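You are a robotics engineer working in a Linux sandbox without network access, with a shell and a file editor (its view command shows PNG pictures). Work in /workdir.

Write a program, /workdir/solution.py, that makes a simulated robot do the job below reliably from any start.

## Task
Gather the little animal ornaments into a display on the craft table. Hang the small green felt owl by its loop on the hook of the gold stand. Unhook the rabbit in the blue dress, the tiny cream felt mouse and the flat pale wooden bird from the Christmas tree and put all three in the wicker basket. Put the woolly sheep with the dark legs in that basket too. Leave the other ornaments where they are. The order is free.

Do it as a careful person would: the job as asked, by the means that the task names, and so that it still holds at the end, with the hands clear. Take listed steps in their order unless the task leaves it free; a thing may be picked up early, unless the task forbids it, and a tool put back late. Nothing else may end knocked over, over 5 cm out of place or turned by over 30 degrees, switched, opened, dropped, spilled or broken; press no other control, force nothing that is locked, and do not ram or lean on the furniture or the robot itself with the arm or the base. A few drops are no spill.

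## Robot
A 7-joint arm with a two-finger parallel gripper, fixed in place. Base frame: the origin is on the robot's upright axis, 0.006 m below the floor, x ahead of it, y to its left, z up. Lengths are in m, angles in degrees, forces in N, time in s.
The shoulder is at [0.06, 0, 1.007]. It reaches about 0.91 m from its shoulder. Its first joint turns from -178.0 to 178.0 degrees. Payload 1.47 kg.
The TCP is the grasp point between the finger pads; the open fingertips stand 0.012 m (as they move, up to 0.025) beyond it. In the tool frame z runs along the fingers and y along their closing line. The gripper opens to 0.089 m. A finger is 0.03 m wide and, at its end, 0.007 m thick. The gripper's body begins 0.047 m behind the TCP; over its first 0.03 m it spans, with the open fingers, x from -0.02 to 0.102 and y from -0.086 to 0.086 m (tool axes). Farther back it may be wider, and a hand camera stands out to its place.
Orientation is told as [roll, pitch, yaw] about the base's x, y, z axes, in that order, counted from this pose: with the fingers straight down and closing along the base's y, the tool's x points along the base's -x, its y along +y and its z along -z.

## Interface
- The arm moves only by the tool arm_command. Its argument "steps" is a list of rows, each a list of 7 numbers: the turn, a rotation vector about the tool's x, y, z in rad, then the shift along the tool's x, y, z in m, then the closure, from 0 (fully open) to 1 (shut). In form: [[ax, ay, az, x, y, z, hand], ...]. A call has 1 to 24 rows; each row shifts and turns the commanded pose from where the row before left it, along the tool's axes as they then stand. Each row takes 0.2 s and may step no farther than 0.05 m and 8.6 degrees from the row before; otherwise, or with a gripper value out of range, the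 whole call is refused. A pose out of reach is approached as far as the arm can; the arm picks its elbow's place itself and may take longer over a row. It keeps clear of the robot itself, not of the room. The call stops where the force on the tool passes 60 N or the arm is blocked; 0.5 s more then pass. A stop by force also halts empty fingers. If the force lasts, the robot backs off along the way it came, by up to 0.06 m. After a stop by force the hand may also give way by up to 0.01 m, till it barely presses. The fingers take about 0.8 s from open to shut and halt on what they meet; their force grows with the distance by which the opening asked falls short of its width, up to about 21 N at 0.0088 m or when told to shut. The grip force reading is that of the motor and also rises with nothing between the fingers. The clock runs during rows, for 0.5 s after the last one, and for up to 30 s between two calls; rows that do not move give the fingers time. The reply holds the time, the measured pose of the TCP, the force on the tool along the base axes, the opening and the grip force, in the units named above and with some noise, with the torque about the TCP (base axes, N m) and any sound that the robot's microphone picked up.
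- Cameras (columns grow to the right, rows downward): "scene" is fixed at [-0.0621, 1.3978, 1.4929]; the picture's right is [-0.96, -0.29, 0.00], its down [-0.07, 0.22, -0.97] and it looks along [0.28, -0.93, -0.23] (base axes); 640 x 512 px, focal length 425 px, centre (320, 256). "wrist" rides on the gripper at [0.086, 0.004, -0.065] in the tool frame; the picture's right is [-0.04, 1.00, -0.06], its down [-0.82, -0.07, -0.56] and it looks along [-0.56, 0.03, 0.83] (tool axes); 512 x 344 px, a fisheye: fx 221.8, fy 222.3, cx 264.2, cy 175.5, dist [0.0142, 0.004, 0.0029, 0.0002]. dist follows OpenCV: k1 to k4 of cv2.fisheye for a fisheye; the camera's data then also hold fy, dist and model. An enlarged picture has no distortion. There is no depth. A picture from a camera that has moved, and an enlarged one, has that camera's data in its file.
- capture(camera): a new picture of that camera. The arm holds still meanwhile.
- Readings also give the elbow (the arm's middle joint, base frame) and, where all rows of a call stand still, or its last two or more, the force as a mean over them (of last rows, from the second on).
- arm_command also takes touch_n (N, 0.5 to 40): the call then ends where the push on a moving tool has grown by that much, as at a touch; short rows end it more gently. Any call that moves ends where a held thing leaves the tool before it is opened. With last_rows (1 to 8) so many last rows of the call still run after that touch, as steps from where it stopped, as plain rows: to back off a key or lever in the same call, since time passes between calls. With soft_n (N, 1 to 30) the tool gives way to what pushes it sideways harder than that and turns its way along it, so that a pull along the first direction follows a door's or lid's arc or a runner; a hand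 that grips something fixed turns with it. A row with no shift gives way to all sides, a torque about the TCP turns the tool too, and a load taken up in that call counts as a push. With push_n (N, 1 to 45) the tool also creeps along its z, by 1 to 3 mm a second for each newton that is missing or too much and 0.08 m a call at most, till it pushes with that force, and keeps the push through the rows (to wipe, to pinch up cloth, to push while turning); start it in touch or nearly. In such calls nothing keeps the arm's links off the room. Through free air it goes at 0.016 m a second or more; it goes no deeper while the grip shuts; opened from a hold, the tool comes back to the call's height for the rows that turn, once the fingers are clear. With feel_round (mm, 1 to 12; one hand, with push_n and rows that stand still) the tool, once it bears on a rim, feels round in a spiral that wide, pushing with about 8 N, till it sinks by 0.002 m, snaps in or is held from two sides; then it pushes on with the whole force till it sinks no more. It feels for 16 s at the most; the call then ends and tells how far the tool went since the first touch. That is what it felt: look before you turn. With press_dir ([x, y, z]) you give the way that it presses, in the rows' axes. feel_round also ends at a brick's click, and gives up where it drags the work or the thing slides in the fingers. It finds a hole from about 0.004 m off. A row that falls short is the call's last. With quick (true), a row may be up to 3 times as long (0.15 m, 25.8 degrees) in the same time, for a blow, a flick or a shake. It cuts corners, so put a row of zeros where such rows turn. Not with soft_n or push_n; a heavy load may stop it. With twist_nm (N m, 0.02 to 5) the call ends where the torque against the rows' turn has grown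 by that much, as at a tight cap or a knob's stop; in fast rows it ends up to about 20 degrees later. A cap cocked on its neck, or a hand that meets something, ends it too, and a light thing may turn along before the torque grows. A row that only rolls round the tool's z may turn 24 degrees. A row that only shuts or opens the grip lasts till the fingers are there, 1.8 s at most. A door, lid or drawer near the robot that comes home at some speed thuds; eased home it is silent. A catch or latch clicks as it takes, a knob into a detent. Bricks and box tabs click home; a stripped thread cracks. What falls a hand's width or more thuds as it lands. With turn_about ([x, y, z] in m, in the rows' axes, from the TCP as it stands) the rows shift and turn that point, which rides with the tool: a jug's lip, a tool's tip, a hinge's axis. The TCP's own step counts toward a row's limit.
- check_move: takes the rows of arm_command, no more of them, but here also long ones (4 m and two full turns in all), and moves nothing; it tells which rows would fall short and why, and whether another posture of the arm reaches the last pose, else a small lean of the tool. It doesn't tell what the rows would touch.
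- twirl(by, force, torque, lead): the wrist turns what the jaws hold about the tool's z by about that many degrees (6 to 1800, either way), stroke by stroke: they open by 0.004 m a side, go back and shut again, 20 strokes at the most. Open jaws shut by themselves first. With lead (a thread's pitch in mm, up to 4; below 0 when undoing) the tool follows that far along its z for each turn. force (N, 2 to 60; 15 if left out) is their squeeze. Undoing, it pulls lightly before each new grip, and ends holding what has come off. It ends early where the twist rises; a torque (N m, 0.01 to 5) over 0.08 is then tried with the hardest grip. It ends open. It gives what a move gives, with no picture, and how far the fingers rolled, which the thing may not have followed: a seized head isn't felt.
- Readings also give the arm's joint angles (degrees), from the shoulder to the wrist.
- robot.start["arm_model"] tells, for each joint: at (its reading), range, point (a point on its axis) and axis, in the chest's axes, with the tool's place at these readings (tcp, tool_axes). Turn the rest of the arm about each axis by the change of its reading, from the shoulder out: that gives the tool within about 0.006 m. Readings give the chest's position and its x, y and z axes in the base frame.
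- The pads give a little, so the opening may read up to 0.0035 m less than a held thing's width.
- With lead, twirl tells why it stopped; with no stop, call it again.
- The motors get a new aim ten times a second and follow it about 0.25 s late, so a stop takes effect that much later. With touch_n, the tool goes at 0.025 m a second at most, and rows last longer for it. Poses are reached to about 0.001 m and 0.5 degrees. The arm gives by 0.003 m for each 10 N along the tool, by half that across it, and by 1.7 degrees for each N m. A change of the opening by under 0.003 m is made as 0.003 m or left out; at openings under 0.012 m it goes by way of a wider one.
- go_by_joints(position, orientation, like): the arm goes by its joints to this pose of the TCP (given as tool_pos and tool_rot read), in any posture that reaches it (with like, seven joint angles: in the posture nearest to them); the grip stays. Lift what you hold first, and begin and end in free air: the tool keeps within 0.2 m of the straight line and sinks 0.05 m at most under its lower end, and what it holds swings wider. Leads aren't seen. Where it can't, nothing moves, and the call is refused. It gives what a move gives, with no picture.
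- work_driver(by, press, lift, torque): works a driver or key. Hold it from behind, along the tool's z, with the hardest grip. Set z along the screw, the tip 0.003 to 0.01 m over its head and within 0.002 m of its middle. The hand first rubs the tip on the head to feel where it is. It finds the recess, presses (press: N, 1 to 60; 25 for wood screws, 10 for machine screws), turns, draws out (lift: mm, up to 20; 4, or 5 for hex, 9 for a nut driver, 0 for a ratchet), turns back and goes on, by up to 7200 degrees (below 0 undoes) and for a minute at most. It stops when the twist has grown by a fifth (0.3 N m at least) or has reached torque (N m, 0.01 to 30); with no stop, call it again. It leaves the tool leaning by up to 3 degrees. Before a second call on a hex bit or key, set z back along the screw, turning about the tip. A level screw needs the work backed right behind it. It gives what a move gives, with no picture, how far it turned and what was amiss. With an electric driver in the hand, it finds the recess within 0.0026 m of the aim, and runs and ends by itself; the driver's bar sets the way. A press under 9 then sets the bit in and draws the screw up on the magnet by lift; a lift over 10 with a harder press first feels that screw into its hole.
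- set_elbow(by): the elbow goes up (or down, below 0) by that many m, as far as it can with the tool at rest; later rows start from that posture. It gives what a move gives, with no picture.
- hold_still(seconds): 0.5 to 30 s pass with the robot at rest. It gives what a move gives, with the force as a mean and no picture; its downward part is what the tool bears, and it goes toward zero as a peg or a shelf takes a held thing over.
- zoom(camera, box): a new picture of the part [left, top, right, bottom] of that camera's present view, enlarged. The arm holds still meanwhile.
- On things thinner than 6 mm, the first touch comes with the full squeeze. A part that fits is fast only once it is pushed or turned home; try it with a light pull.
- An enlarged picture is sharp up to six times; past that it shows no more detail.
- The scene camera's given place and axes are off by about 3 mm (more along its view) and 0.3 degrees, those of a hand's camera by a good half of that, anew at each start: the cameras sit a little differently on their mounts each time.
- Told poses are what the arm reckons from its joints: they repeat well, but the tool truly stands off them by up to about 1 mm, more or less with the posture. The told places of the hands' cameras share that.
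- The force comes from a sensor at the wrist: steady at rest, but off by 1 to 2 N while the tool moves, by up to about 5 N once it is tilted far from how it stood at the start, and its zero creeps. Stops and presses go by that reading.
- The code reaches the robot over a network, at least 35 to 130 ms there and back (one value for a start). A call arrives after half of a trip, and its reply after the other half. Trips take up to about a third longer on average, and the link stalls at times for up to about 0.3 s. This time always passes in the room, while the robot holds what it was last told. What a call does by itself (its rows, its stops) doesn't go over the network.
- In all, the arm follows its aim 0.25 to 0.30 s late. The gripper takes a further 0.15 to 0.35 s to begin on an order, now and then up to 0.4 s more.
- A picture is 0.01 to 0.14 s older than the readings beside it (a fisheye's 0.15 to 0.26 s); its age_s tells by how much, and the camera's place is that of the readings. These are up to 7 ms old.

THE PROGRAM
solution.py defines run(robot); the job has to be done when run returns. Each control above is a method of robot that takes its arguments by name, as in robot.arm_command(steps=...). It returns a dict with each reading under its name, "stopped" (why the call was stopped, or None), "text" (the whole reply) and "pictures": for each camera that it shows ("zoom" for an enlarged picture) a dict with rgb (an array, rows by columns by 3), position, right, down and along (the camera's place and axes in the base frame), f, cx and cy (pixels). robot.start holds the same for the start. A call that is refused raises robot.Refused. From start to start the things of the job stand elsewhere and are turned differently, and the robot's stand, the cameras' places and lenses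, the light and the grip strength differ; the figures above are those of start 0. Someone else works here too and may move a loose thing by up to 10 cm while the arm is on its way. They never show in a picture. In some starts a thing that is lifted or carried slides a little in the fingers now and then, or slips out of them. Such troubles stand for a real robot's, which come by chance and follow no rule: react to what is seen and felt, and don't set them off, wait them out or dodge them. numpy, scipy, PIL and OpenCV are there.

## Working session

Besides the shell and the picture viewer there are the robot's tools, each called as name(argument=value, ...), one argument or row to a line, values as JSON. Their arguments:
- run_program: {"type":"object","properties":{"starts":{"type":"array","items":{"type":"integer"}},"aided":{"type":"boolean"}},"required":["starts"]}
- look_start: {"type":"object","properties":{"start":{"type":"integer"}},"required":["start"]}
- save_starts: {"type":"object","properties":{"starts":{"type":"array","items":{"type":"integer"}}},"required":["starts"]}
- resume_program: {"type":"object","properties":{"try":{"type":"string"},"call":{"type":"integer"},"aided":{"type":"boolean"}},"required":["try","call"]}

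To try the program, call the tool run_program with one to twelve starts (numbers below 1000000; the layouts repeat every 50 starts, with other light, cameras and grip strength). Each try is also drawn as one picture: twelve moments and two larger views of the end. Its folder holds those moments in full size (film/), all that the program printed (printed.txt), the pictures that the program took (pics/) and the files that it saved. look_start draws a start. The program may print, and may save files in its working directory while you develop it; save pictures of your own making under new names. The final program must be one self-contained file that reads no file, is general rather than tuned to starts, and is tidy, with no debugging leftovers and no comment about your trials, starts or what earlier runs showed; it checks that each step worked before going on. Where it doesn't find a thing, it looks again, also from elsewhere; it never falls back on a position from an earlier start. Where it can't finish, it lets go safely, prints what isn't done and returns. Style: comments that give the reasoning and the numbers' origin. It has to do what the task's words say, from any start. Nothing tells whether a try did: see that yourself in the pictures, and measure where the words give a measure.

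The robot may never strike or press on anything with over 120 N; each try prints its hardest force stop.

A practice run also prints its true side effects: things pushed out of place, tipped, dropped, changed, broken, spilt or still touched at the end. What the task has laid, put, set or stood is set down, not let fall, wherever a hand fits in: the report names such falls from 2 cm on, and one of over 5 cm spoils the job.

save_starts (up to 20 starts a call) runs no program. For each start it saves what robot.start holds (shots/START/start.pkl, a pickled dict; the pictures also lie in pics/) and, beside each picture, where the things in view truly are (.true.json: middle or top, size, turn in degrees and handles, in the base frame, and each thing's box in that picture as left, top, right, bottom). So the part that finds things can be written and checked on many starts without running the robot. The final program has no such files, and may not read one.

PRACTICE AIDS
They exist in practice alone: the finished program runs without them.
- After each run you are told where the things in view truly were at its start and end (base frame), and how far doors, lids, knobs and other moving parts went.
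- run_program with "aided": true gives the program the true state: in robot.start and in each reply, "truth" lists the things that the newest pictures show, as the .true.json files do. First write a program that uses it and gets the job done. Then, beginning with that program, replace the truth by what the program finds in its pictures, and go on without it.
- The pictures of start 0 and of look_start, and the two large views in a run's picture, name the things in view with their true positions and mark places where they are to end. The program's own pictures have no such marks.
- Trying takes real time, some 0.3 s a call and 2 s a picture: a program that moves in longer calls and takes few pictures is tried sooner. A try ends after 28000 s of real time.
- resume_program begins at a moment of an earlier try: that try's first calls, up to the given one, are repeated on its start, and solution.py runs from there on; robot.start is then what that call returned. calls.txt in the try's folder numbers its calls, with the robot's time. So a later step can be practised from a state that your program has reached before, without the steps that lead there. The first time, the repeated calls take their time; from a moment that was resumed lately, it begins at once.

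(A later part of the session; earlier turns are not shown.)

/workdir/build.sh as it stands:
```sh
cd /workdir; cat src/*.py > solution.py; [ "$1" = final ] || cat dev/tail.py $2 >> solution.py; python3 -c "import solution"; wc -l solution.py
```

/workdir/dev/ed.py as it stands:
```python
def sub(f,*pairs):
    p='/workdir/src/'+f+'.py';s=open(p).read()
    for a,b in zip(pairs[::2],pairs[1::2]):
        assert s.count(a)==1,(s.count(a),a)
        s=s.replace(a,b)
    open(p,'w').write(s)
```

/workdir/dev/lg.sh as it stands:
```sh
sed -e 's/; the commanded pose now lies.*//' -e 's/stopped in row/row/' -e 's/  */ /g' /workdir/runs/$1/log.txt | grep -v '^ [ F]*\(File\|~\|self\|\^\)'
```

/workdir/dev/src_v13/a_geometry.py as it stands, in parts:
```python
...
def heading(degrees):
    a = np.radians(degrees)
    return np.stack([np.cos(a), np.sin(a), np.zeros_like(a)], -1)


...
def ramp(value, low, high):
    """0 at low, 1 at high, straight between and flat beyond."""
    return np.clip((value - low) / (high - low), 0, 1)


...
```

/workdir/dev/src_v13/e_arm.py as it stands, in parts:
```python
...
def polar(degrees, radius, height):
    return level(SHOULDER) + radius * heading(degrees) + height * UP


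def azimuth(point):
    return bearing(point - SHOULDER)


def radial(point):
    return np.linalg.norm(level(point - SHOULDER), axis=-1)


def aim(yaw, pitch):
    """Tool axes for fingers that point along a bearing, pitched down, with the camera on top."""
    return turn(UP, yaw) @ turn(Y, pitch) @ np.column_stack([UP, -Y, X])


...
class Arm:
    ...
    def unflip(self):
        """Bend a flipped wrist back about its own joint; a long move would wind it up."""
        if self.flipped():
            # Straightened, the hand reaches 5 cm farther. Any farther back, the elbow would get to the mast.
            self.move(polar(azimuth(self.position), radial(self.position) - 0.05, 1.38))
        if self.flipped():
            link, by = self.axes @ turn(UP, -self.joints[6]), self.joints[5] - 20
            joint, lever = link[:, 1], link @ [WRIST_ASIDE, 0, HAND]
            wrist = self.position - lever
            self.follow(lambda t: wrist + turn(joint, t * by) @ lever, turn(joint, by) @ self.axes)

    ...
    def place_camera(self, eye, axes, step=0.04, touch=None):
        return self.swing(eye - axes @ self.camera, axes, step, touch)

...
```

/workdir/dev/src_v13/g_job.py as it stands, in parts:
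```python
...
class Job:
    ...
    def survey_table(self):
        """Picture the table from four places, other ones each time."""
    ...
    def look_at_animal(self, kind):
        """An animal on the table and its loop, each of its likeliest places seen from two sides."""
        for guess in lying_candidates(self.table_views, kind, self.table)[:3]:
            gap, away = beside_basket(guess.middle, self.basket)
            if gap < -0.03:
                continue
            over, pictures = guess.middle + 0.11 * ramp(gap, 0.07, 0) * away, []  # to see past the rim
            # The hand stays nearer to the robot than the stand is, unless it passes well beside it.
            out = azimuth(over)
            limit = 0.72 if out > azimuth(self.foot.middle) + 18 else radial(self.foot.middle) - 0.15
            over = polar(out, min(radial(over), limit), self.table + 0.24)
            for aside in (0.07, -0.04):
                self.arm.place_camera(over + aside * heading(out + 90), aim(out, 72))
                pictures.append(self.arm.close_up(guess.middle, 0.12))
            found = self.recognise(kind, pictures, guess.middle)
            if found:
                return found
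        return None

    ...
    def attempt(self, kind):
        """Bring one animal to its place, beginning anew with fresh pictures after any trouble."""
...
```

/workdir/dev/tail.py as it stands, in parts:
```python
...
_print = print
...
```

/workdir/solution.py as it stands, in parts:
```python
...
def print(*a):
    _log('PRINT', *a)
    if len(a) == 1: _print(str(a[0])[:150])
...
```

View /workdir/pics/m.png

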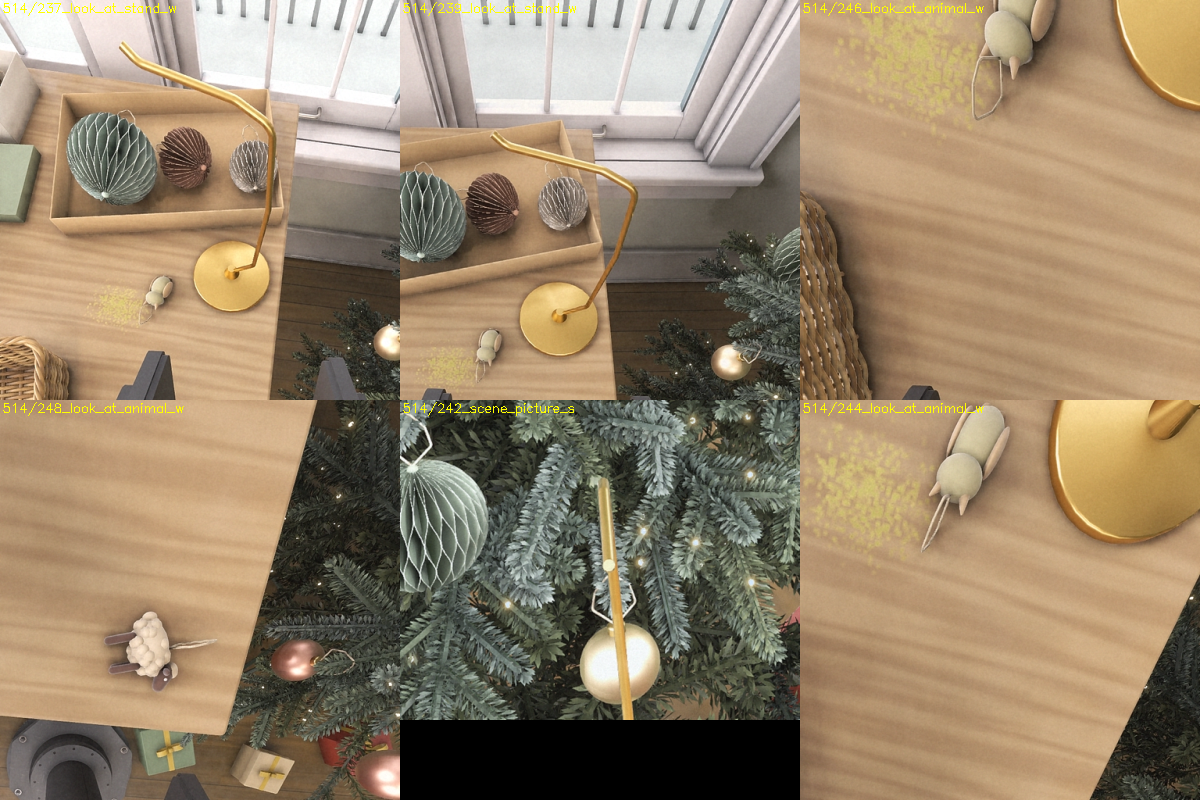

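```bash
cd /workdir/dev; python3 - <<'E'
from ed import *
sub('g_job','''            over = polar(out, min(radial(over), limit), self.table + 0.24)
            for aside in (0.07, -0.04):
                self.arm.place_camera(over + aside * heading(out + 90), aim(out, 72))
''','''            beyond = ramp(radial(over), limit, limit + 0.1)  # then a higher, flatter look keeps it in view
            over = polar(out, min(radial(over), limit), self.table + 0.24 + 0.08 * beyond)
            for aside in (0.07, -0.04):
                self.arm.place_camera(over + aside * heading(out + 90), aim(out, 72 - 14 * beyond))
''')
sub('e_arm','''            # Straightened, the hand reaches 5 cm farther. Any farther back, the elbow would get to the mast.
''','''            # The hand swings out as it straightens. Any farther back, the elbow would get to the robot's mast.
''')
E
cat > x16.py <<'E'

def _run(robot):
    job = Job(robot); job.table_end = azimuth(np.array([0.779, -0.017, 0])) - 8
    job.survey_table(); _print(job.attempt('owl'))
E
cd ..; sh build.sh dev dev/x16.py; sed -n 228,243p runs/097_start514/calls.txt
```

```text
1749 solution.py
228 359.9 s arm_command
229 360.0 s capture
230 361.6 s arm_command
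231 361.7 s capture
232 363.4 s arm_command
233 363.5 s capture
234 365.2 s arm_command
235 365.3 s capture
236 372.0 s arm_command
237 372.1 s zoom
238 373.3 s arm_command
239 373.4 s zoom
240 374.9 s arm_command
241 375.0 s zoom
242 375.6 s zoom
243 379.7 s arm_command
```

resume_program(
  try="097_start514",
  call=236,
)

```text
start 514: the program ran to its end; ended at 479 s after 60 calls; force stops 0; side effects: none; picture: runs/112_start514/film.png
truly, at the start (base frame, m): felt owl ornament middle [0.569, 0.015, 0.766], turned 2.0 degrees; display stand hook top [0.803, 0.018, 1.055], turned 163.0 degrees; wooden bird ornament middle [0.267, -0.451, 1.384], turned -93.0 degrees; wicker basket middle [0.535, 0.295, 0.799], turned 103.0 degrees; felt rabbit ornament middle [0.261, -0.536, 1.582], turned -93.0 degrees; felt mouse ornament middle [0.304, -0.466, 1.51], turned -92.0 degrees; felt sheep ornament middle [0.448, -0.007, 0.765], turned 2.0 degrees
truly, at the end (base frame, m): felt owl ornament middle [0.811, 0.029, 1.016], turned 101.0 degrees; display stand hook top [0.808, 0.018, 1.055], turned 160.0 degrees; wooden bird ornament middle [0.267, -0.451, 1.384], turned -93.0 degrees; wicker basket middle [0.535, 0.295, 0.799], turned 103.0 degrees; felt rabbit ornament middle [0.261, -0.536, 1.582], turned -93.0 degrees; felt mouse ornament middle [0.304, -0.466, 1.51], turned -92.0 degrees; felt sheep ornament middle [0.444, -0.01, 0.765], turned 17.0 degrees; ornament display stand middle [0.795, -0.017, 0.908], turned 160.0 degrees; mint paper honeycomb ball middle [0.961, 0.171, 0.813], turned 96.0 degrees; brown paper honeycomb drop middle [0.987, 0.083, 0.787], turned -142.0 degrees; small cream paper honeycomb ball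 middle [0.995, -0.04, 0.794], turned 92.0 degrees; bauble middle [0.667, -0.322, 1.036], turned -93.0 degrees; shallow card tray middle [0.991, 0.099, 0.775], turned -81.0 degrees; small green fold-out paper ornament middle [0.737, 0.397, 0.753], turned 163.0 degrees; green fold-out ornament cover middle [0.759, 0.406, 0.755], turned to -0.0 degrees (shut 0.0, open 355.0); bauble middle [0.703, -0.285, 0.776], turned -93.0 degrees
truly, parts that move: right table drawer slides from 0 (shut) to 320 (open) mm: 0 at the start, 0 to 0 on the way, 0 at the end; green fold-out ornament cover turns from 0 (shut) to 355 (open) degrees: -0 at the start, -0 to -0 on the way, -0 at the end
True
```

```bash
cd /workdir; sh dev/lg.sh 112_start514 | grep "look_at_animal\|leant\|pick_up" | cut -c1-120 | head; cat src/a_geometry.py src/b_tree.py
```

```text
20 look_at_animal:1303 t403 [0.577 0.132 0.962] [ -5 -4 19 136 -10 17 16] [-0.3 0.7 0.1] 0.0888 0.0
22 look_at_animal:1303 t404 [0.59 0.024 0.962] [ -6 -4 8 136 11 16 -14] [-0.1 0.3 0.6] 0.0888 0.0
24 pick_up:1428 t408 [0.673 0.052 0.931] [ -8 14 13 120 1 14 -77] [-0.3 0.4 0.3] 0.0581 0.0
25 pick_up:1428 t411 [0.753 0.088 0.898] [ 0 39 14 79 -28 51 -124] [-0.4 0.1 0.7] 0.0581 0.0
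27 pick_up:1434 t414 [0.753 0.087 0.829] [ 1 44 12 82 -31 43 -120] [0.5 0. 0.7] 0.0581 0.1
28 pick_up:1436 t417 [0.753 0.087 0.778] [ 2 49 10 82 -34 38 -118] [0.1 0.5 1.3] 0.0581 0.2 row 13: TOUCH
29 pick_up:1442 t418 [0.753 0.087 0.782] [ 2 48 10 82 -33 38 -118] [-0.3 0. 0.4] 0.0581 0.1
32 pick_up:1445 t423 [0.753 0.086 0.828] [ 1 44 12 82 -32 42 -120] [0.2 0.4 0. ] 0.0167 28.0
33 pick_up:1445 t425 [0.754 0.088 0.898] [ 0 39 15 79 -28 51 -124] [ 0.1 -0.1 0. ] 0.0167 27.7
"""Gather the animal ornaments: sheep, mouse, bird and rabbit into the basket, the owl onto the stand's hook.

There is no depth, so each thing is found by fitting its shape and colours to pictures that the hand's
camera takes from several places: first a survey, then a close look right before the hand goes there.
Heights are settled by touch. Each step is checked by the fingers' gap, the force or a new picture;
after any trouble the arm backs out the way it came, sets down what it holds and looks anew.

Lengths are in m and angles in degrees, in the base frame, unless a comment says otherwise.
"""

from contextlib import suppress
from typing import NamedTuple

import cv2
import numpy as np
from scipy.spatial import KDTree
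from scipy.spatial.transform import Rotation

# ----------------------------------------------------------------------------
# Geometry
# ----------------------------------------------------------------------------

X, Y, UP = np.eye(3)
MM = 0.001


def unit(v):
    v = np.asarray(v, float)
    return v / np.linalg.norm(v, axis=-1, keepdims=True)


def level(v):
    """The horizontal part of a vector."""
    return np.asarray(v, float) * [1, 1, 0]


def heading(degrees):
    a = np.radians(degrees)
    return np.stack([np.cos(a), np.sin(a), np.zeros_like(a)], -1)


def bearing(v):
    return float(np.degrees(np.arctan2(v[1], v[0])))


def wrap(degrees, period=360):
    return (degrees + period / 2) % period - period / 2


def turn(axis, degrees):
    """Rotation matrix about an axis; a stack of them for an array of angles."""
    return Rotation.from_rotvec(np.multiply.outer(np.radians(degrees), axis)).as_matrix()


def angle_between(R0, R1):
    return float(np.degrees(Rotation.from_matrix(R0.T @ R1).magnitude()))


def distance(a, b):
    return float(np.linalg.norm(np.subtract(a, b)))


def along_polyline(corners, spacing):
    """Evenly spread points on a polyline, and its direction at each."""
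    points, directions = [], []
    for a, b in zip(corners[:-1], corners[1:]):
        n = max(1, round(distance(a, b) / spacing))
        points += [a + (b - a) * (i + 0.5) / n for i in range(n)]
        directions += [unit(b - a)] * n
    return np.array(points), np.array(directions)


def placed(points, positions, rotations):
    """Model points (m, 3) under each of n poses: (n, m, 3)."""
    return positions[:, None] + points @ np.swapaxes(rotations, -1, -2)


def grid(*axes):
    """All combinations of the given values, one a row."""
    return np.stack(np.meshgrid(*axes, indexing="ij"), -1).reshape(-1, len(axes))


def climb(score, guess, spread, rounds=10, samples=300):
    """Maximise score (rows of parameters -> values) near a guess by a shrinking random search."""
    random = np.random.default_rng(0)
    elite = np.atleast_2d(np.asarray(guess, float))
    for shrink in np.geomspace(1, 0.05, rounds):
        parents = elite[random.integers(len(elite), size=samples)]
        tried = np.vstack([elite, parents + random.normal(size=parents.shape) * spread * shrink])
        values = score(tried)
        elite = tried[np.argsort(-values)[:8]]
    return elite[0], float(values.max())


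def best_apart(points, values, spacing, count):
    """Indices of the highest values whose points keep a spacing from each other."""
    values, chosen = np.array(values, float), []
    while len(chosen) < count and np.isfinite(values).any():
        chosen.append(int(np.argmax(values)))
        values[np.linalg.norm(points - points[chosen[-1]], axis=1) < spacing] = -np.inf
    return chosen


# ----------------------------------------------------------------------------
# Pictures
# ----------------------------------------------------------------------------


def blur(image, sigma):
    return cv2.GaussianBlur(np.asarray(image, np.float32), (0, 0), sigma)


def ramp(value, low, high):
    """0 at low, 1 at high, straight between and flat beyond."""
    return np.clip((value - low) / (high - low), 0, 1)


class View:
    """A picture with its camera's data."""

    def __init__(self, picture):
        self.rgb = np.asarray(picture["rgb"], np.float32)
        self.eye = np.array(picture["position"], float)
        self.axes = np.column_stack([picture["right"], picture["down"], picture["along"]])
        self.focal = np.array([picture["f"], picture.get("fy", picture["f"])])
        self.centre = np.array([picture["cx"], picture["cy"]])
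        self.fisheye = picture["dist"] if picture.get("model") == "fisheye" else None
        self.size = np.array(self.rgb.shape[1::-1])

    def project(self, points):
        d = (points - self.eye) @ self.axes
        if self.fisheye is None:
            scale = 1 / np.maximum(d[..., 2], 1e-6)
        else:
            off_axis = np.maximum(np.hypot(d[..., 0], d[..., 1]), 1e-9)
            angle = np.arctan2(off_axis, d[..., 2])
            scale = angle * np.polyval([*self.fisheye[::-1], 1], angle**2) / off_axis
        return self.centre + self.focal * d[..., :2] * scale[..., None]

    def pixels(self, length, point):
        """About how many pixels a length spans at a point."""
        if self.fisheye is None:
            return length * self.focal[0] / max((point - self.eye) @ self.axes[:, 2], 0.01)
        return length * self.focal[0] / distance(point, self.eye)

    def frames(self, point, radius):
        """Whether all that lies within a radius of a point is in the picture."""
        return (np.abs(self.project(point) - self.size / 2) + self.pixels(radius, point) < self.size / 2).all()

    def sample(self, image, points, outside=0.0):
        """The values that an image of this view has where the points show."""
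        # Pixel middles lie at half steps; OpenCV takes maps of limited width, hence the folding.
        uv = (self.project(points) - 0.5).reshape(-1, 2).astype(np.float32)
        folded = np.pad(uv, ((0, -len(uv) % 1024), (0, 0))).reshape(-1, 1024, 2)
        values = cv2.remap(np.asarray(image, np.float32), folded, None, cv2.INTER_LINEAR,
                           borderValue=(outside,) * 4)
        return values.reshape(-1, *image.shape[2:])[:len(uv)].reshape(points.shape[:-1] + image.shape[2:])

    def tones(self, sigma=0.7):
        """Brightness, redness (R over G) and yellowness (G over B) as logarithms.

        Exposure and colour cast then only add constants, which drop out against a reference
        in the same picture.
        """
        r, g, b = np.moveaxis(np.log(blur(self.rgb, sigma) + 8), -1, 0)
        return np.dstack([(r + g + b) / 3, r - g, g - b])


# ----------------------------------------------------------------------------
# Seeing the ornaments on the tree
# ----------------------------------------------------------------------------
# Shapes are the things' own dimensions, measured on pictures rectified to scale. An ornament's
# frame has its origin at the knot, where the loop meets the body: z runs up through the loop,
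# y across it and x through its opening.

# All ornaments have the same stiff loop, 28 mm wide and 35 mm tall, of 1.8 mm cord.
LOOP = MM * np.array([(0, 0, 0), (0, 14, 12), (0, 12.5, 23), (0, 2, 34), (0, -2, 34),
                      (0, -12.5, 23), (0, -14, 12), (0, 0, 0)])
LOOP_MIDDLE = 17 * MM * UP
CORD = 1.8 * MM

# The round animals as (height, radius) in mm, from head to hem.
PROFILES = {
    "rabbit": [(-27, 7.5), (-34, 11), (-41, 9.5), (-50, 13), (-70, 17.5), (-88, 20.5),
               (-100, 19), (-108, 14)],
    "mouse": [(-3, 5.5), (-8, 5.2), (-13.5, 4), (-18, 5.5), (-28, 7.2), (-33, 5)],
}
# The bird is a plate; its outline as (across, height) in mm, from the knot by tail and beak.
BIRD_OUTLINE = MM * np.array([(0, 0), (-16, -9), (-29, -30), (14, -29), (32, -14), (15, -12), (0, 0)])


class TreeView(View):
    """A picture of the tree, with maps of what stands out from the needles."""

    def __init__(self, picture):
        super().__init__(picture)
        self.pale = self.stands_out(0)
        cream, blue = (ramp(cv2.morphologyEx(image, cv2.MORPH_OPEN, np.ones((3, 3))), 0.35, 0.7)
                       for image in (self.pale, self.stands_out(2)))
        self.solid = {"mouse": cream, "bird": cream, "rabbit": blue}

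    def stands_out(self, channel):
        """How far red (0) or blue (2) rises over that of the needles, which fill most of the picture.

        Brightness counts as well as hue, since overexposure may bleach the ornaments' own colours.
        """
        rgb = blur(self.rgb, 0.7)
        own, green = rgb[..., channel], rgb[..., 1]
        needles = own < np.percentile(own, 70)
        rise = own + 1.5 * np.minimum(own - green * own[needles].mean() / green[needles].mean(), 20)
        rise = np.where(own > 235, np.maximum(rise, own), rise)
        dull, bright = np.percentile(rise, [40, 99])
        return (rise - dull) / (bright - dull)


def foliage_bearing(view):
    """The mean bearing of the needles around eye level: nothing else is so dark, coarse and green."""
    brightness, redness, _ = np.moveaxis(view.tones(), -1, 0)
    coarseness = blur(np.abs(brightness - blur(brightness, 2)), 4)
    rays = grid(bearing(view.axes[:, 2]) + np.arange(-50, 51), np.linspace(-0.35, 0.1, 20))
    points = view.eye + heading(rays[:, 0]) + rays[:, 1:] * UP
    brightness, redness, coarseness = (view.sample(blur(m, 2), points) for m in (brightness, redness, coarseness))
    # The brightest things in view, walls or window, tell what white looks like.
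    white = brightness > np.percentile(brightness, 90)
    needles = ((brightness < brightness[white].mean() - 0.4) & (redness < np.median(redness[white]) + 0.02)
               & (coarseness > 0.025))
    return float(np.median(rays[needles, 0])) if needles.mean() > 0.05 else None


def line_contrast(view, image, points, directions, thickness):
    """How much an image is higher on a thin line than on the higher of its two sides."""
    aside = 1.1 * thickness * unit(np.cross(points - view.eye, directions) + 1e-9)
    beside = np.maximum(view.sample(image, points + aside), view.sample(image, points - aside))
    return view.sample(image, points) - beside


def hanging_loop_score(views, knots, yaws):
    """Evidence for a loop over each knot. Needles hide its top, so only the lower part counts."""
    points, directions = along_polyline(LOOP, 3 * MM)
    lower = (points[:, 2] > 2 * MM) & (points[:, 2] < 23 * MM)
    R = turn(UP, yaws)
    points, directions = placed(points[lower], knots, R), placed(directions[lower], 0 * knots, R)
    return np.mean([ramp(line_contrast(v, v.pale, points, directions, CORD), 0, 0.35).mean(1)
                    for v in views], 0)


def outline_samples(kind):
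    """Points (across, height) just inside and just outside an ornament's outline."""
    if kind == "bird":
        edge, directions = along_polyline(BIRD_OUTLINE, 7 * MM)
        middle = edge.mean(0)
        inside = np.vstack([middle + 0.8 * (edge - middle), middle + 0.4 * (edge[::3] - middle)])
        return inside, edge + 5 * MM * directions[:, ::-1] * [1, -1]
    heights, radii = MM * np.array(PROFILES[kind][::-1]).T
    h = np.linspace(heights[0], heights[-1], 10)
    r = np.interp(h, heights, radii)
    margin = 2 * MM + 0.15 * radii.max()
    inside = np.vstack([np.column_stack([k * r, h]) for k in (-0.75, 0, 0.75)])
    outside = np.vstack([np.column_stack([k * (r + margin), h]) for k in (-1, 1)])
    # Nothing hangs under the feet, which reach a fifth of the body's length below the hem.
    under = [(k * radii[0], 1.25 * heights[0]) for k in (-1, -0.3, 0.3, 1)]
    return inside, np.vstack([outside, under])


def body_score(views, kind, knots, yaws=None):
    """Pale inside the outline in every view and dark around it: 1 at best.

    The round animals show every view the same outline; the bird's plate faces along its yaw.
    """
    inside, outside = outline_samples(kind)
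    filled, around = [], []
    for view in views:
        across = heading(yaws + 90) if kind == "bird" else unit(np.cross(knots - view.eye, UP))
        for samples, values in ((inside, filled), (outside, around)):
            points = knots[:, None] + samples[:, :1] * across[:, None] + samples[:, 1:] * UP
            values.append(view.sample(view.solid[kind], points))
    # The two worst views count: a thin plate may be missed by the one that sees it edge on.
    return np.sort(filled, 0)[:2].mean((0, 2)) - np.mean(around, (0, 2))


class Hanging:
    """An ornament on its twig, fitted near a guess at its knot."""

    def __init__(self, views, kind, knot, reach):
        self.kind = kind
        yaws = np.arange(0.0, 360, 15)

        def body(rows):
            return body_score(views, kind, rows[:, :3], rows[:, 3])

        def loop(rows):
            return hanging_loop_score(views, rows[:, :3], rows[:, 4])

        # The body's broad peak leads to the loop's sharp one.
        rough, _ = climb(body, [[*knot, yaw] for yaw in yaws], [reach] * 3 + [10], rounds=6)
        steps = MM * np.arange(-6, 6.1, 1.5)
        rows = np.append(rough, 0) + grid(steps, steps, steps[1:-1], [0], yaws[:12])
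        rows = rows[np.argsort(-loop(rows))[:300]]
        rows = rows[np.argsort(-loop(rows) - body(rows))[:8]]
        best, _ = climb(lambda r: body(r) + loop(r), rows, [1.5 * MM] * 3 + [8, 8], rounds=6)
        self.knot, self.plate_yaw, self.loop_yaw = best[:3], best[3], best[4]
        self.body, self.loop = float(body(best[None])[0]), float(loop(best[None])[0])


def pale_places(views, kind, middle):
    """Points within 0.25 m of a place that have an ornament's colour in every view."""
    steps = np.arange(-0.25, 0.25, 4 * MM, dtype=np.float32)
    places = grid(steps, steps, steps) + middle.astype(np.float32)
    for view in views:
        # A wall or a window is pale too, but has no needles near it. The map is widened so
        # that nothing thin falls between the points.
        pale = cv2.dilate(view.solid[kind] * (blur(view.solid[kind], 20) < 0.9), np.ones((3, 5)))
        if len(places):
            places = places[view.sample(pale, places) > 0.5]
    return places


def hanging_candidates(views, kind, middle):
    """The two likeliest ornaments of a kind around a place, best first."""
    places = pale_places(views, kind, middle)
    if not len(places):
        return []
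    knots = places - outline_samples(kind)[0][:, 1].mean() * UP
    scores = np.full(len(knots), -np.inf)
    for part in np.array_split(np.arange(len(knots)), len(knots) // 5000 + 1):
        for yaw in np.arange(0.0, 360, 15) if kind == "bird" else [0.0]:
            tried = body_score(views, kind, knots[part], np.full(len(part), yaw))
            scores[part] = np.maximum(scores[part], tried)
    fits = [Hanging(views, kind, knots[i], 4 * MM) for i in best_apart(knots, scores, 0.025, 6)]
    # A loop tells an ornament from a gap in the needles, but a clear one no better than a faint one.
    merits = [fit.body + 0.3 * min(fit.loop, 0.45) for fit in fits]
    return [fits[i] for i in best_apart(np.array([fit.knot for fit in fits]), merits, 0.02, 2)]
```

```bash
cd /workdir; cat src/d_owl.py src/f_room.py
```

```text
# ----------------------------------------------------------------------------
# Seeing a loop, on the table or in the hand
# ----------------------------------------------------------------------------


class LoopView(View):
    """A picture in which to look for cord.

    With an earlier view from the same fixed camera, only what has changed since is kept.
    """

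    def __init__(self, picture, before=None):
        super().__init__(picture)
        self.marks = (self.tones() - (before.tones() if before else 0)) * [1, 2, 2]

    def cord(self, points, directions):
        """Evidence (0..1) for a line that differs from both its sides in the same way."""
        aside = CORD * unit(np.cross(points - self.eye, directions) + 1e-9)
        middle, left, right = (self.sample(self.marks, points + k * aside) for k in (0, 1, -1))
        return np.tanh(np.sqrt(((middle - left) * (middle - right)).sum(-1).clip(0)) / 0.4)


class Loop(NamedTuple):
    knot: np.ndarray
    axes: np.ndarray
    seen: np.ndarray  # how much of the cord each view shows

    def moved(self, position, axes):
        """The loop in the base frame, if it was told in a frame with this pose."""
        return self._replace(knot=position + axes @ self.knot, axes=axes @ self.axes)

    def relative(self, position, axes):
        """The reverse of `moved`."""
        return self.moved(-axes.T @ position, axes.T)

    def centred(self):
        """The loop (in the tool's frame) once the pads have squared its animal up between them."""
        knot, up = self.knot * [1, 0, 1], unit(self.axes[:, 2] * [1, 0, 1])
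        return self._replace(knot=knot, axes=np.column_stack([Y, np.cross(up, Y), up]))


def fit_loop(views, knot, axes, reach, tilts=(0,), rolls=(0,)):
    """A loop near a guess: within a reach (mm, along its own axes), tilted in its plane or rolled."""
    points, directions = along_polyline(LOOP, 3 * MM)

    def pose(rows):
        R = axes @ turn(X, rows[:, 3]) @ turn(Y, rows[:, 4]) @ turn(UP, rows[:, 5])
        return knot + (LOOP_MIDDLE + rows[:, :3]) @ axes.T - R @ LOOP_MIDDLE, R

    def seen(rows):
        knots, R = pose(rows)
        cord = placed(points, knots, R), placed(directions, 0 * knots, R)
        return np.array([view.cord(*cord).mean(1) for view in views])

    def score(rows):
        # A slight pull to the guess settles what the pictures leave open. Lines beyond the reach
        # belong to the room.
        pull = 0.03 * np.linalg.norm(rows / [0.01, 0.01, 0.01, 30, 30, 90], axis=1)
        return seen(rows).mean(0) - pull - (np.abs(rows[:, :3]) / MM > np.add(reach, 0.5)).any(1)

    rows = grid(*(MM * np.arange(-far, far + 0.1, 1.5) for far in reach), tilts, [0], rolls)
    best, _ = climb(score, rows[np.argsort(-score(rows))[:30]], [1.5 * MM] * 3 + [6] * 3, rounds=14)
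    (knot_found,), (axes_found,) = pose(best[None])
    return Loop(knot_found, axes_found, seen(best[None])[:, 0])


def lying_loop(views, thing):
    """The loop of a lying animal, on edge, flat or anywhere between."""
    on_edge = np.column_stack([heading(thing.yaw + 90), UP, heading(thing.yaw)])
    return fit_loop(views, thing.origin, on_edge, (6, 9, 6), rolls=np.arange(-90, 90, 15))


def cord_on_rod(view, stand):
    """How far behind the bend a cord crosses in front of the gold rod; None if there is none.

    Anywhere else a loop seen edge on is too like the upright lines of the room behind it.
    """
    rod = along_polyline(stand.foot + ROD[:3] @ turn(UP, stand.yaw).T, 0.25 * MM)[0][12:]
    lines = rod + MM * np.arange(-10, 10, 0.5)[:, None, None] * UP
    # The rod shows within a few millimetres of where it was measured; only its yellowest 3 mm are used.
    lines = lines[np.argsort(view.sample(view.gold, lines).mean(1))[-6:]]
    breaks = line_contrast(view, -view.gold, lines, UP, 1.3 * CORD).mean(0)
    # Cord is less yellow than the rod by 0.3 or more, and the rod's own shine by a tenth of that.
    return (stand.bend - rod[np.argmax(breaks)]) @ stand.out if breaks.max() > 0.12 else None


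# ----------------------------------------------------------------------------
# Room for the hand
# ----------------------------------------------------------------------------

BASKET_FLOOR, BASKET_RIM = 8 * MM, 0.10  # over the table
BASE_HALVES, RIM_HALVES = np.array([[0.112, 0.075], [0.137, 0.1]])  # its outer half length and half width
CLEARANCE = 8 * MM  # about twice the error of the basket's measured place


class Animal(NamedTuple):
    """All in mm, as measured on the things."""
    grip: float  # how far from the knot the pads take it
    width: float  # between the pads, unsqueezed
    span: float  # at its widest, as it lies on the table
    area: float  # what it hides of the basket's floor from above, in square mm
    balls: list  # its shape, as (place along its length from the knot, radius), from feet to loop


ANIMALS = {
    "sheep": Animal(20, 50, 50, 1250, [(-42, 15), (-20, 22), (15, 15)]),
    "mouse": Animal(25, 18, 25, 450, [(-25, 10), (-5, 7), (17, 15)]),
    "bird": Animal(14, 10, 60, 500, [(-19, 22), (17, 16)]),
    "rabbit": Animal(31, 30, 30, 2500, [(-118, 10), (-88, 21), (-63, 17), (-33, 12), (-13, 9), (17, 16)]),
    "owl": Animal(26, 30, 30, 1100, [(-28, 22), (17, 16)]),
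}


def hand_outline(gap):
    """Corners of the fingers, knuckles, body and camera in the tool's frame."""
    knuckles = 0.055 + 0.35 * gap
    return np.vstack([grid([-0.015, 0.015], [-gap / 2 - 0.008, gap / 2 + 0.008], [fingertips(gap)]),
                      grid([-0.02, 0.02], [-knuckles, 0, knuckles], [-0.03, -0.055, -0.077]),
                      grid([-0.04, 0.04], [-0.06, 0, 0.06], [-0.07]),
                      grid([0.05, 0.075, 0.102], [-0.035, 0.035], [-0.047, -0.077])])


def hand_depth(axes, gap):
    """How far the hand reaches down under the TCP."""
    return -(axes[..., 2, :] @ hand_outline(gap).T).min(-1)


def outside_box(points, halves, corner=0.025):
    """The level distance from a box with rounded corners; negative inside it."""
    beyond = np.abs(points[..., :2]) - halves + corner
    return np.linalg.norm(beyond.clip(0), axis=-1) + beyond.max(-1).clip(None, 0) - corner


def room_in_basket(points):
    """How far points (in the basket's frame) are from its sloping wall, taken a few percent small."""
    halves = [0.095, 0.060] + np.clip(points[..., 2:] / BASKET_RIM, 0, 1) * [0.022, 0.020]
    return np.maximum(-outside_box(points, halves), points[..., 2] - BASKET_RIM)


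def room_around_basket(points):
    """The same from outside. The wall is at its widest 15 mm under the top of the plaited rim."""
    halves = BASE_HALVES + ramp(points[..., 2:], 0, BASKET_RIM - 0.015) * (RIM_HALVES - BASE_HALVES)
    return np.maximum(outside_box(points, halves), points[..., 2] - BASKET_RIM)


def basket_frame(basket, table):
    return level(basket.middle) + table * UP, turn(UP, basket.yaw)


def beside_basket(point, basket):
    """How far a point lies outside the basket's rim, and the way that leads away from the wall."""
    points = (point + MM * np.eye(4, 3, -1) - basket.middle) @ turn(UP, basket.yaw)
    gaps = outside_box(points, RIM_HALVES, corner=0.06)
    return gaps[0], (gaps[1:] - gaps[0]) / MM


def way_up(place, hand, basket):
    """The steepest way up from the table that leads the hand and an animal in it past the basket's leaning wall."""
    ways = UP + np.outer(np.arange(0, 0.41, 0.1), beside_basket(place, basket)[1])
    points = np.vstack([hand, place + 0.035 * heading(np.arange(0.0, 360, 45))])
    swept = points + ways[:, None, None] * np.arange(0.02, BASKET_RIM, 0.01)[:, None, None]
    origin, R = basket_frame(basket, place[2])
    return ways[np.argmax(np.minimum(room_around_basket((swept - origin) @ R).min((1, 2)), CLEARANCE))]


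class Grip(NamedTuple):
    position: np.ndarray  # of the TCP, with the fingertips on the table
    axes: np.ndarray
    room: float  # what basket, stand and reach leave it; negative if it does not fit
    way_up: np.ndarray  # to free air, for each metre of rise


def table_grip(place, yaws, gap, basket, foot):
    """A grip at a place on the table, as near as it can be to straight down and to one of {yaw: its cost}."""
    rows = grid(list(yaws), np.arange(-45, 46, 15), np.arange(-40, 41, 10), np.arange(-14, 15, 7))
    axes = aim(rows[:, 0] + rows[:, 1], 90 + rows[:, 2]) @ turn(X, rows[:, 3])
    places = place + hand_depth(axes, gap)[:, None] * UP
    hand = placed(hand_outline(gap), places, axes)
    origin, R = basket_frame(basket, place[2])
    wrists = level(places - 0.25 * axes[..., 2] - foot.middle)
    room = np.min([room_around_basket((hand - origin) @ R).min(1),
                   np.linalg.norm(level(hand - foot.middle), axis=-1).min(1) - 0.055,  # the stand's foot
                   np.linalg.norm(wrists, axis=-1) - 0.14,  # its hook
                   wrists @ heading(azimuth(foot.middle) + 90) + 0.11,  # the twigs beyond the table's end
                   REACH + 0.012 - stretch(places + 0.05 * UP, axes)], 0)
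    rolled = np.abs(roll(place, axes))
    cost = ([yaws[wanted] for wanted in rows[:, 0]] + np.abs(rows[:, 1:]) @ [0.2, 0.1, 0.3]
            + np.where(rolled < ROLL, 0.01 * rolled, np.inf))
    best = np.argmax((np.minimum(room, CLEARANCE) + 10 * np.minimum(room, 0)) / MM - cost)
    return Grip(places[best], axes[best], room[best], way_up(place, hand[best], basket))


def free_spots(basket, table, taken, balls, gap):
    """Three unlike tool poses that lay a thing on the basket's floor, clear of the wall and of what is taken."""
    rows = grid(np.arange(-0.07, 0.071, 0.01), np.arange(-0.04, 0.041, 0.01), [0, 90, 180, 270], [0, 12, 24])
    rolled = np.abs(wrap(basket.yaw + rows[:, 2] - azimuth(basket.middle)))
    axes = aim(rows[:, 2], 90 - rows[:, 3])
    places = level(rows[:, :3]) + (BASKET_FLOOR + hand_depth(axes, gap))[:, None] * UP
    offsets, radii = balls.T
    middles = placed(np.outer(offsets, X) + [0, 0, 0.008], places, axes)
    origin, R = basket_frame(basket, table)
    room = np.min([room_in_basket(placed(hand_outline(gap), places, axes)).min(1),
                   (room_in_basket(middles) - radii).min(1) + 4 * MM,
                   REACH + 0.012 - stretch(origin + places @ R.T + BASKET_RIM * UP, R @ axes)], 0)
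    covered = np.linalg.norm(middles[:, :, None, :2] - taken[:, :2], axis=-1) < radii[:, None] + 8 * MM
    # Room for the hand comes first. Small things go outward, to leave the middle to the long rabbit.
    merit = (np.minimum(room, 0.012) / MM - 0.15 * covered.any(1).sum(1) - 0.005 * rows[:, 3]**2
             + np.abs(middles[:, :-1, :2].mean(1)) @ [40, 30] - np.where(rolled < ROLL, 0.004 * rolled, np.inf))
    chosen = best_apart(np.hstack([places, middles[:, 0]]), merit, 0.04, 3)
    return [(origin + R @ places[i], R @ axes[i]) for i in chosen]


def taken_floor(view, basket, table):
    """The points of the basket's floor (in its frame) where something brighter and greyer than wicker lies."""
    points = grid(np.arange(-0.11, 0.111, 5 * MM), np.arange(-0.07, 0.071, 5 * MM), [BASKET_FLOOR + 0.01])
    origin, R = basket_frame(basket, table)
    pale = view.sample(view.tones(1.5) @ [1, -1, -2], origin + points @ R.T)
    return points[pale > np.median(pale) + 0.45]  # the weave varies by half as much


def bareness(views, place):
    """The share of bare wood within 6 cm of a place on the table, the nearer parts counting more."""
    offsets = grid(*[np.arange(-0.06, 0.061, 5 * MM)] * 2, [0])
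    bare = np.max([view.sample(view.wood, place + offsets) for view in views], 0)
    return np.average(bare, weights=ramp(np.linalg.norm(offsets, axis=1), 0.06, 0))


def bare_spot(view, table, foot):
    """The place with the most bare wood around it, within easy reach and two hand's widths from the stand."""
    places = table_places(table, 0.01)
    bare = view.sample(blur(view.wood, 2), places) > 0.8
    spots = places[bare & (radial(places) < 0.68) & (np.linalg.norm(places - foot.middle, axis=1) > 0.2)]
    if not len(spots):
        raise Trouble("no bare spot was seen on the table")
    return spots[np.argmax(KDTree(places[~bare]).query(spots)[0])]
```

```bash
cd /workdir/dev; python3 - <<'E'
from ed import *
sub('e_arm','''            # The hand swings out as it straightens. Any farther back, the elbow would get to the robot's mast.
''','''            # First to the height of a level forearm, and back, since the hand swings out as it straightens.
            # Any farther back, the elbow would get to the robot's mast.
''')
E
cd ..; sh build.sh final; awk 'length>116{print FILENAME": "FNR": "length}' solution.py; python3 - <<'E'
import ast,re,collections
s=open('/workdir/solution.py').read();t=ast.parse(s)
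names=collections.Counter(re.findall(r'[A-Za-z_]\w*',re.sub(r'""".*?"""|#[^\n]*','',s,flags=re.S)))
d=set()
for n in ast.walk(t):
    if isinstance(n,(ast.FunctionDef,ast.ClassDef)): d.add(n.name)
    if isinstance(n,ast.Name) and isinstance(n.ctx,ast.Store): d.add(n.id)
    if isinstance(n,ast.Attribute) and isinstance(n.ctx,ast.Store): d.add(n.attr)
    if isinstance(n,ast.arg): d.add(n.arg)
print('once:',[x for x in d if names[x]<2])
for f in ast.walk(t):
    if isinstance(f,ast.FunctionDef):
        st={n.id for n in ast.walk(f) if isinstance(n,ast.Name) and isinstance(n.ctx,ast.Store)}|{a.arg for a in f.args.args}
        ld={n.id for n in ast.walk(f) if isinstance(n,ast.Name) and isinstance(n.ctx,ast.Load)}
        u=st-ld-{'_','self'}
        if u: print(f.name,u)
E
grep -n -i "open(\|pickle\|truth\|trial\|earlier run\|debug\|start [0-9]" solution.py; cp -r src dev/src_v14; cp solution.py dev/solution_v14.py
```

```text
1684 solution.py
once: ['run']
```

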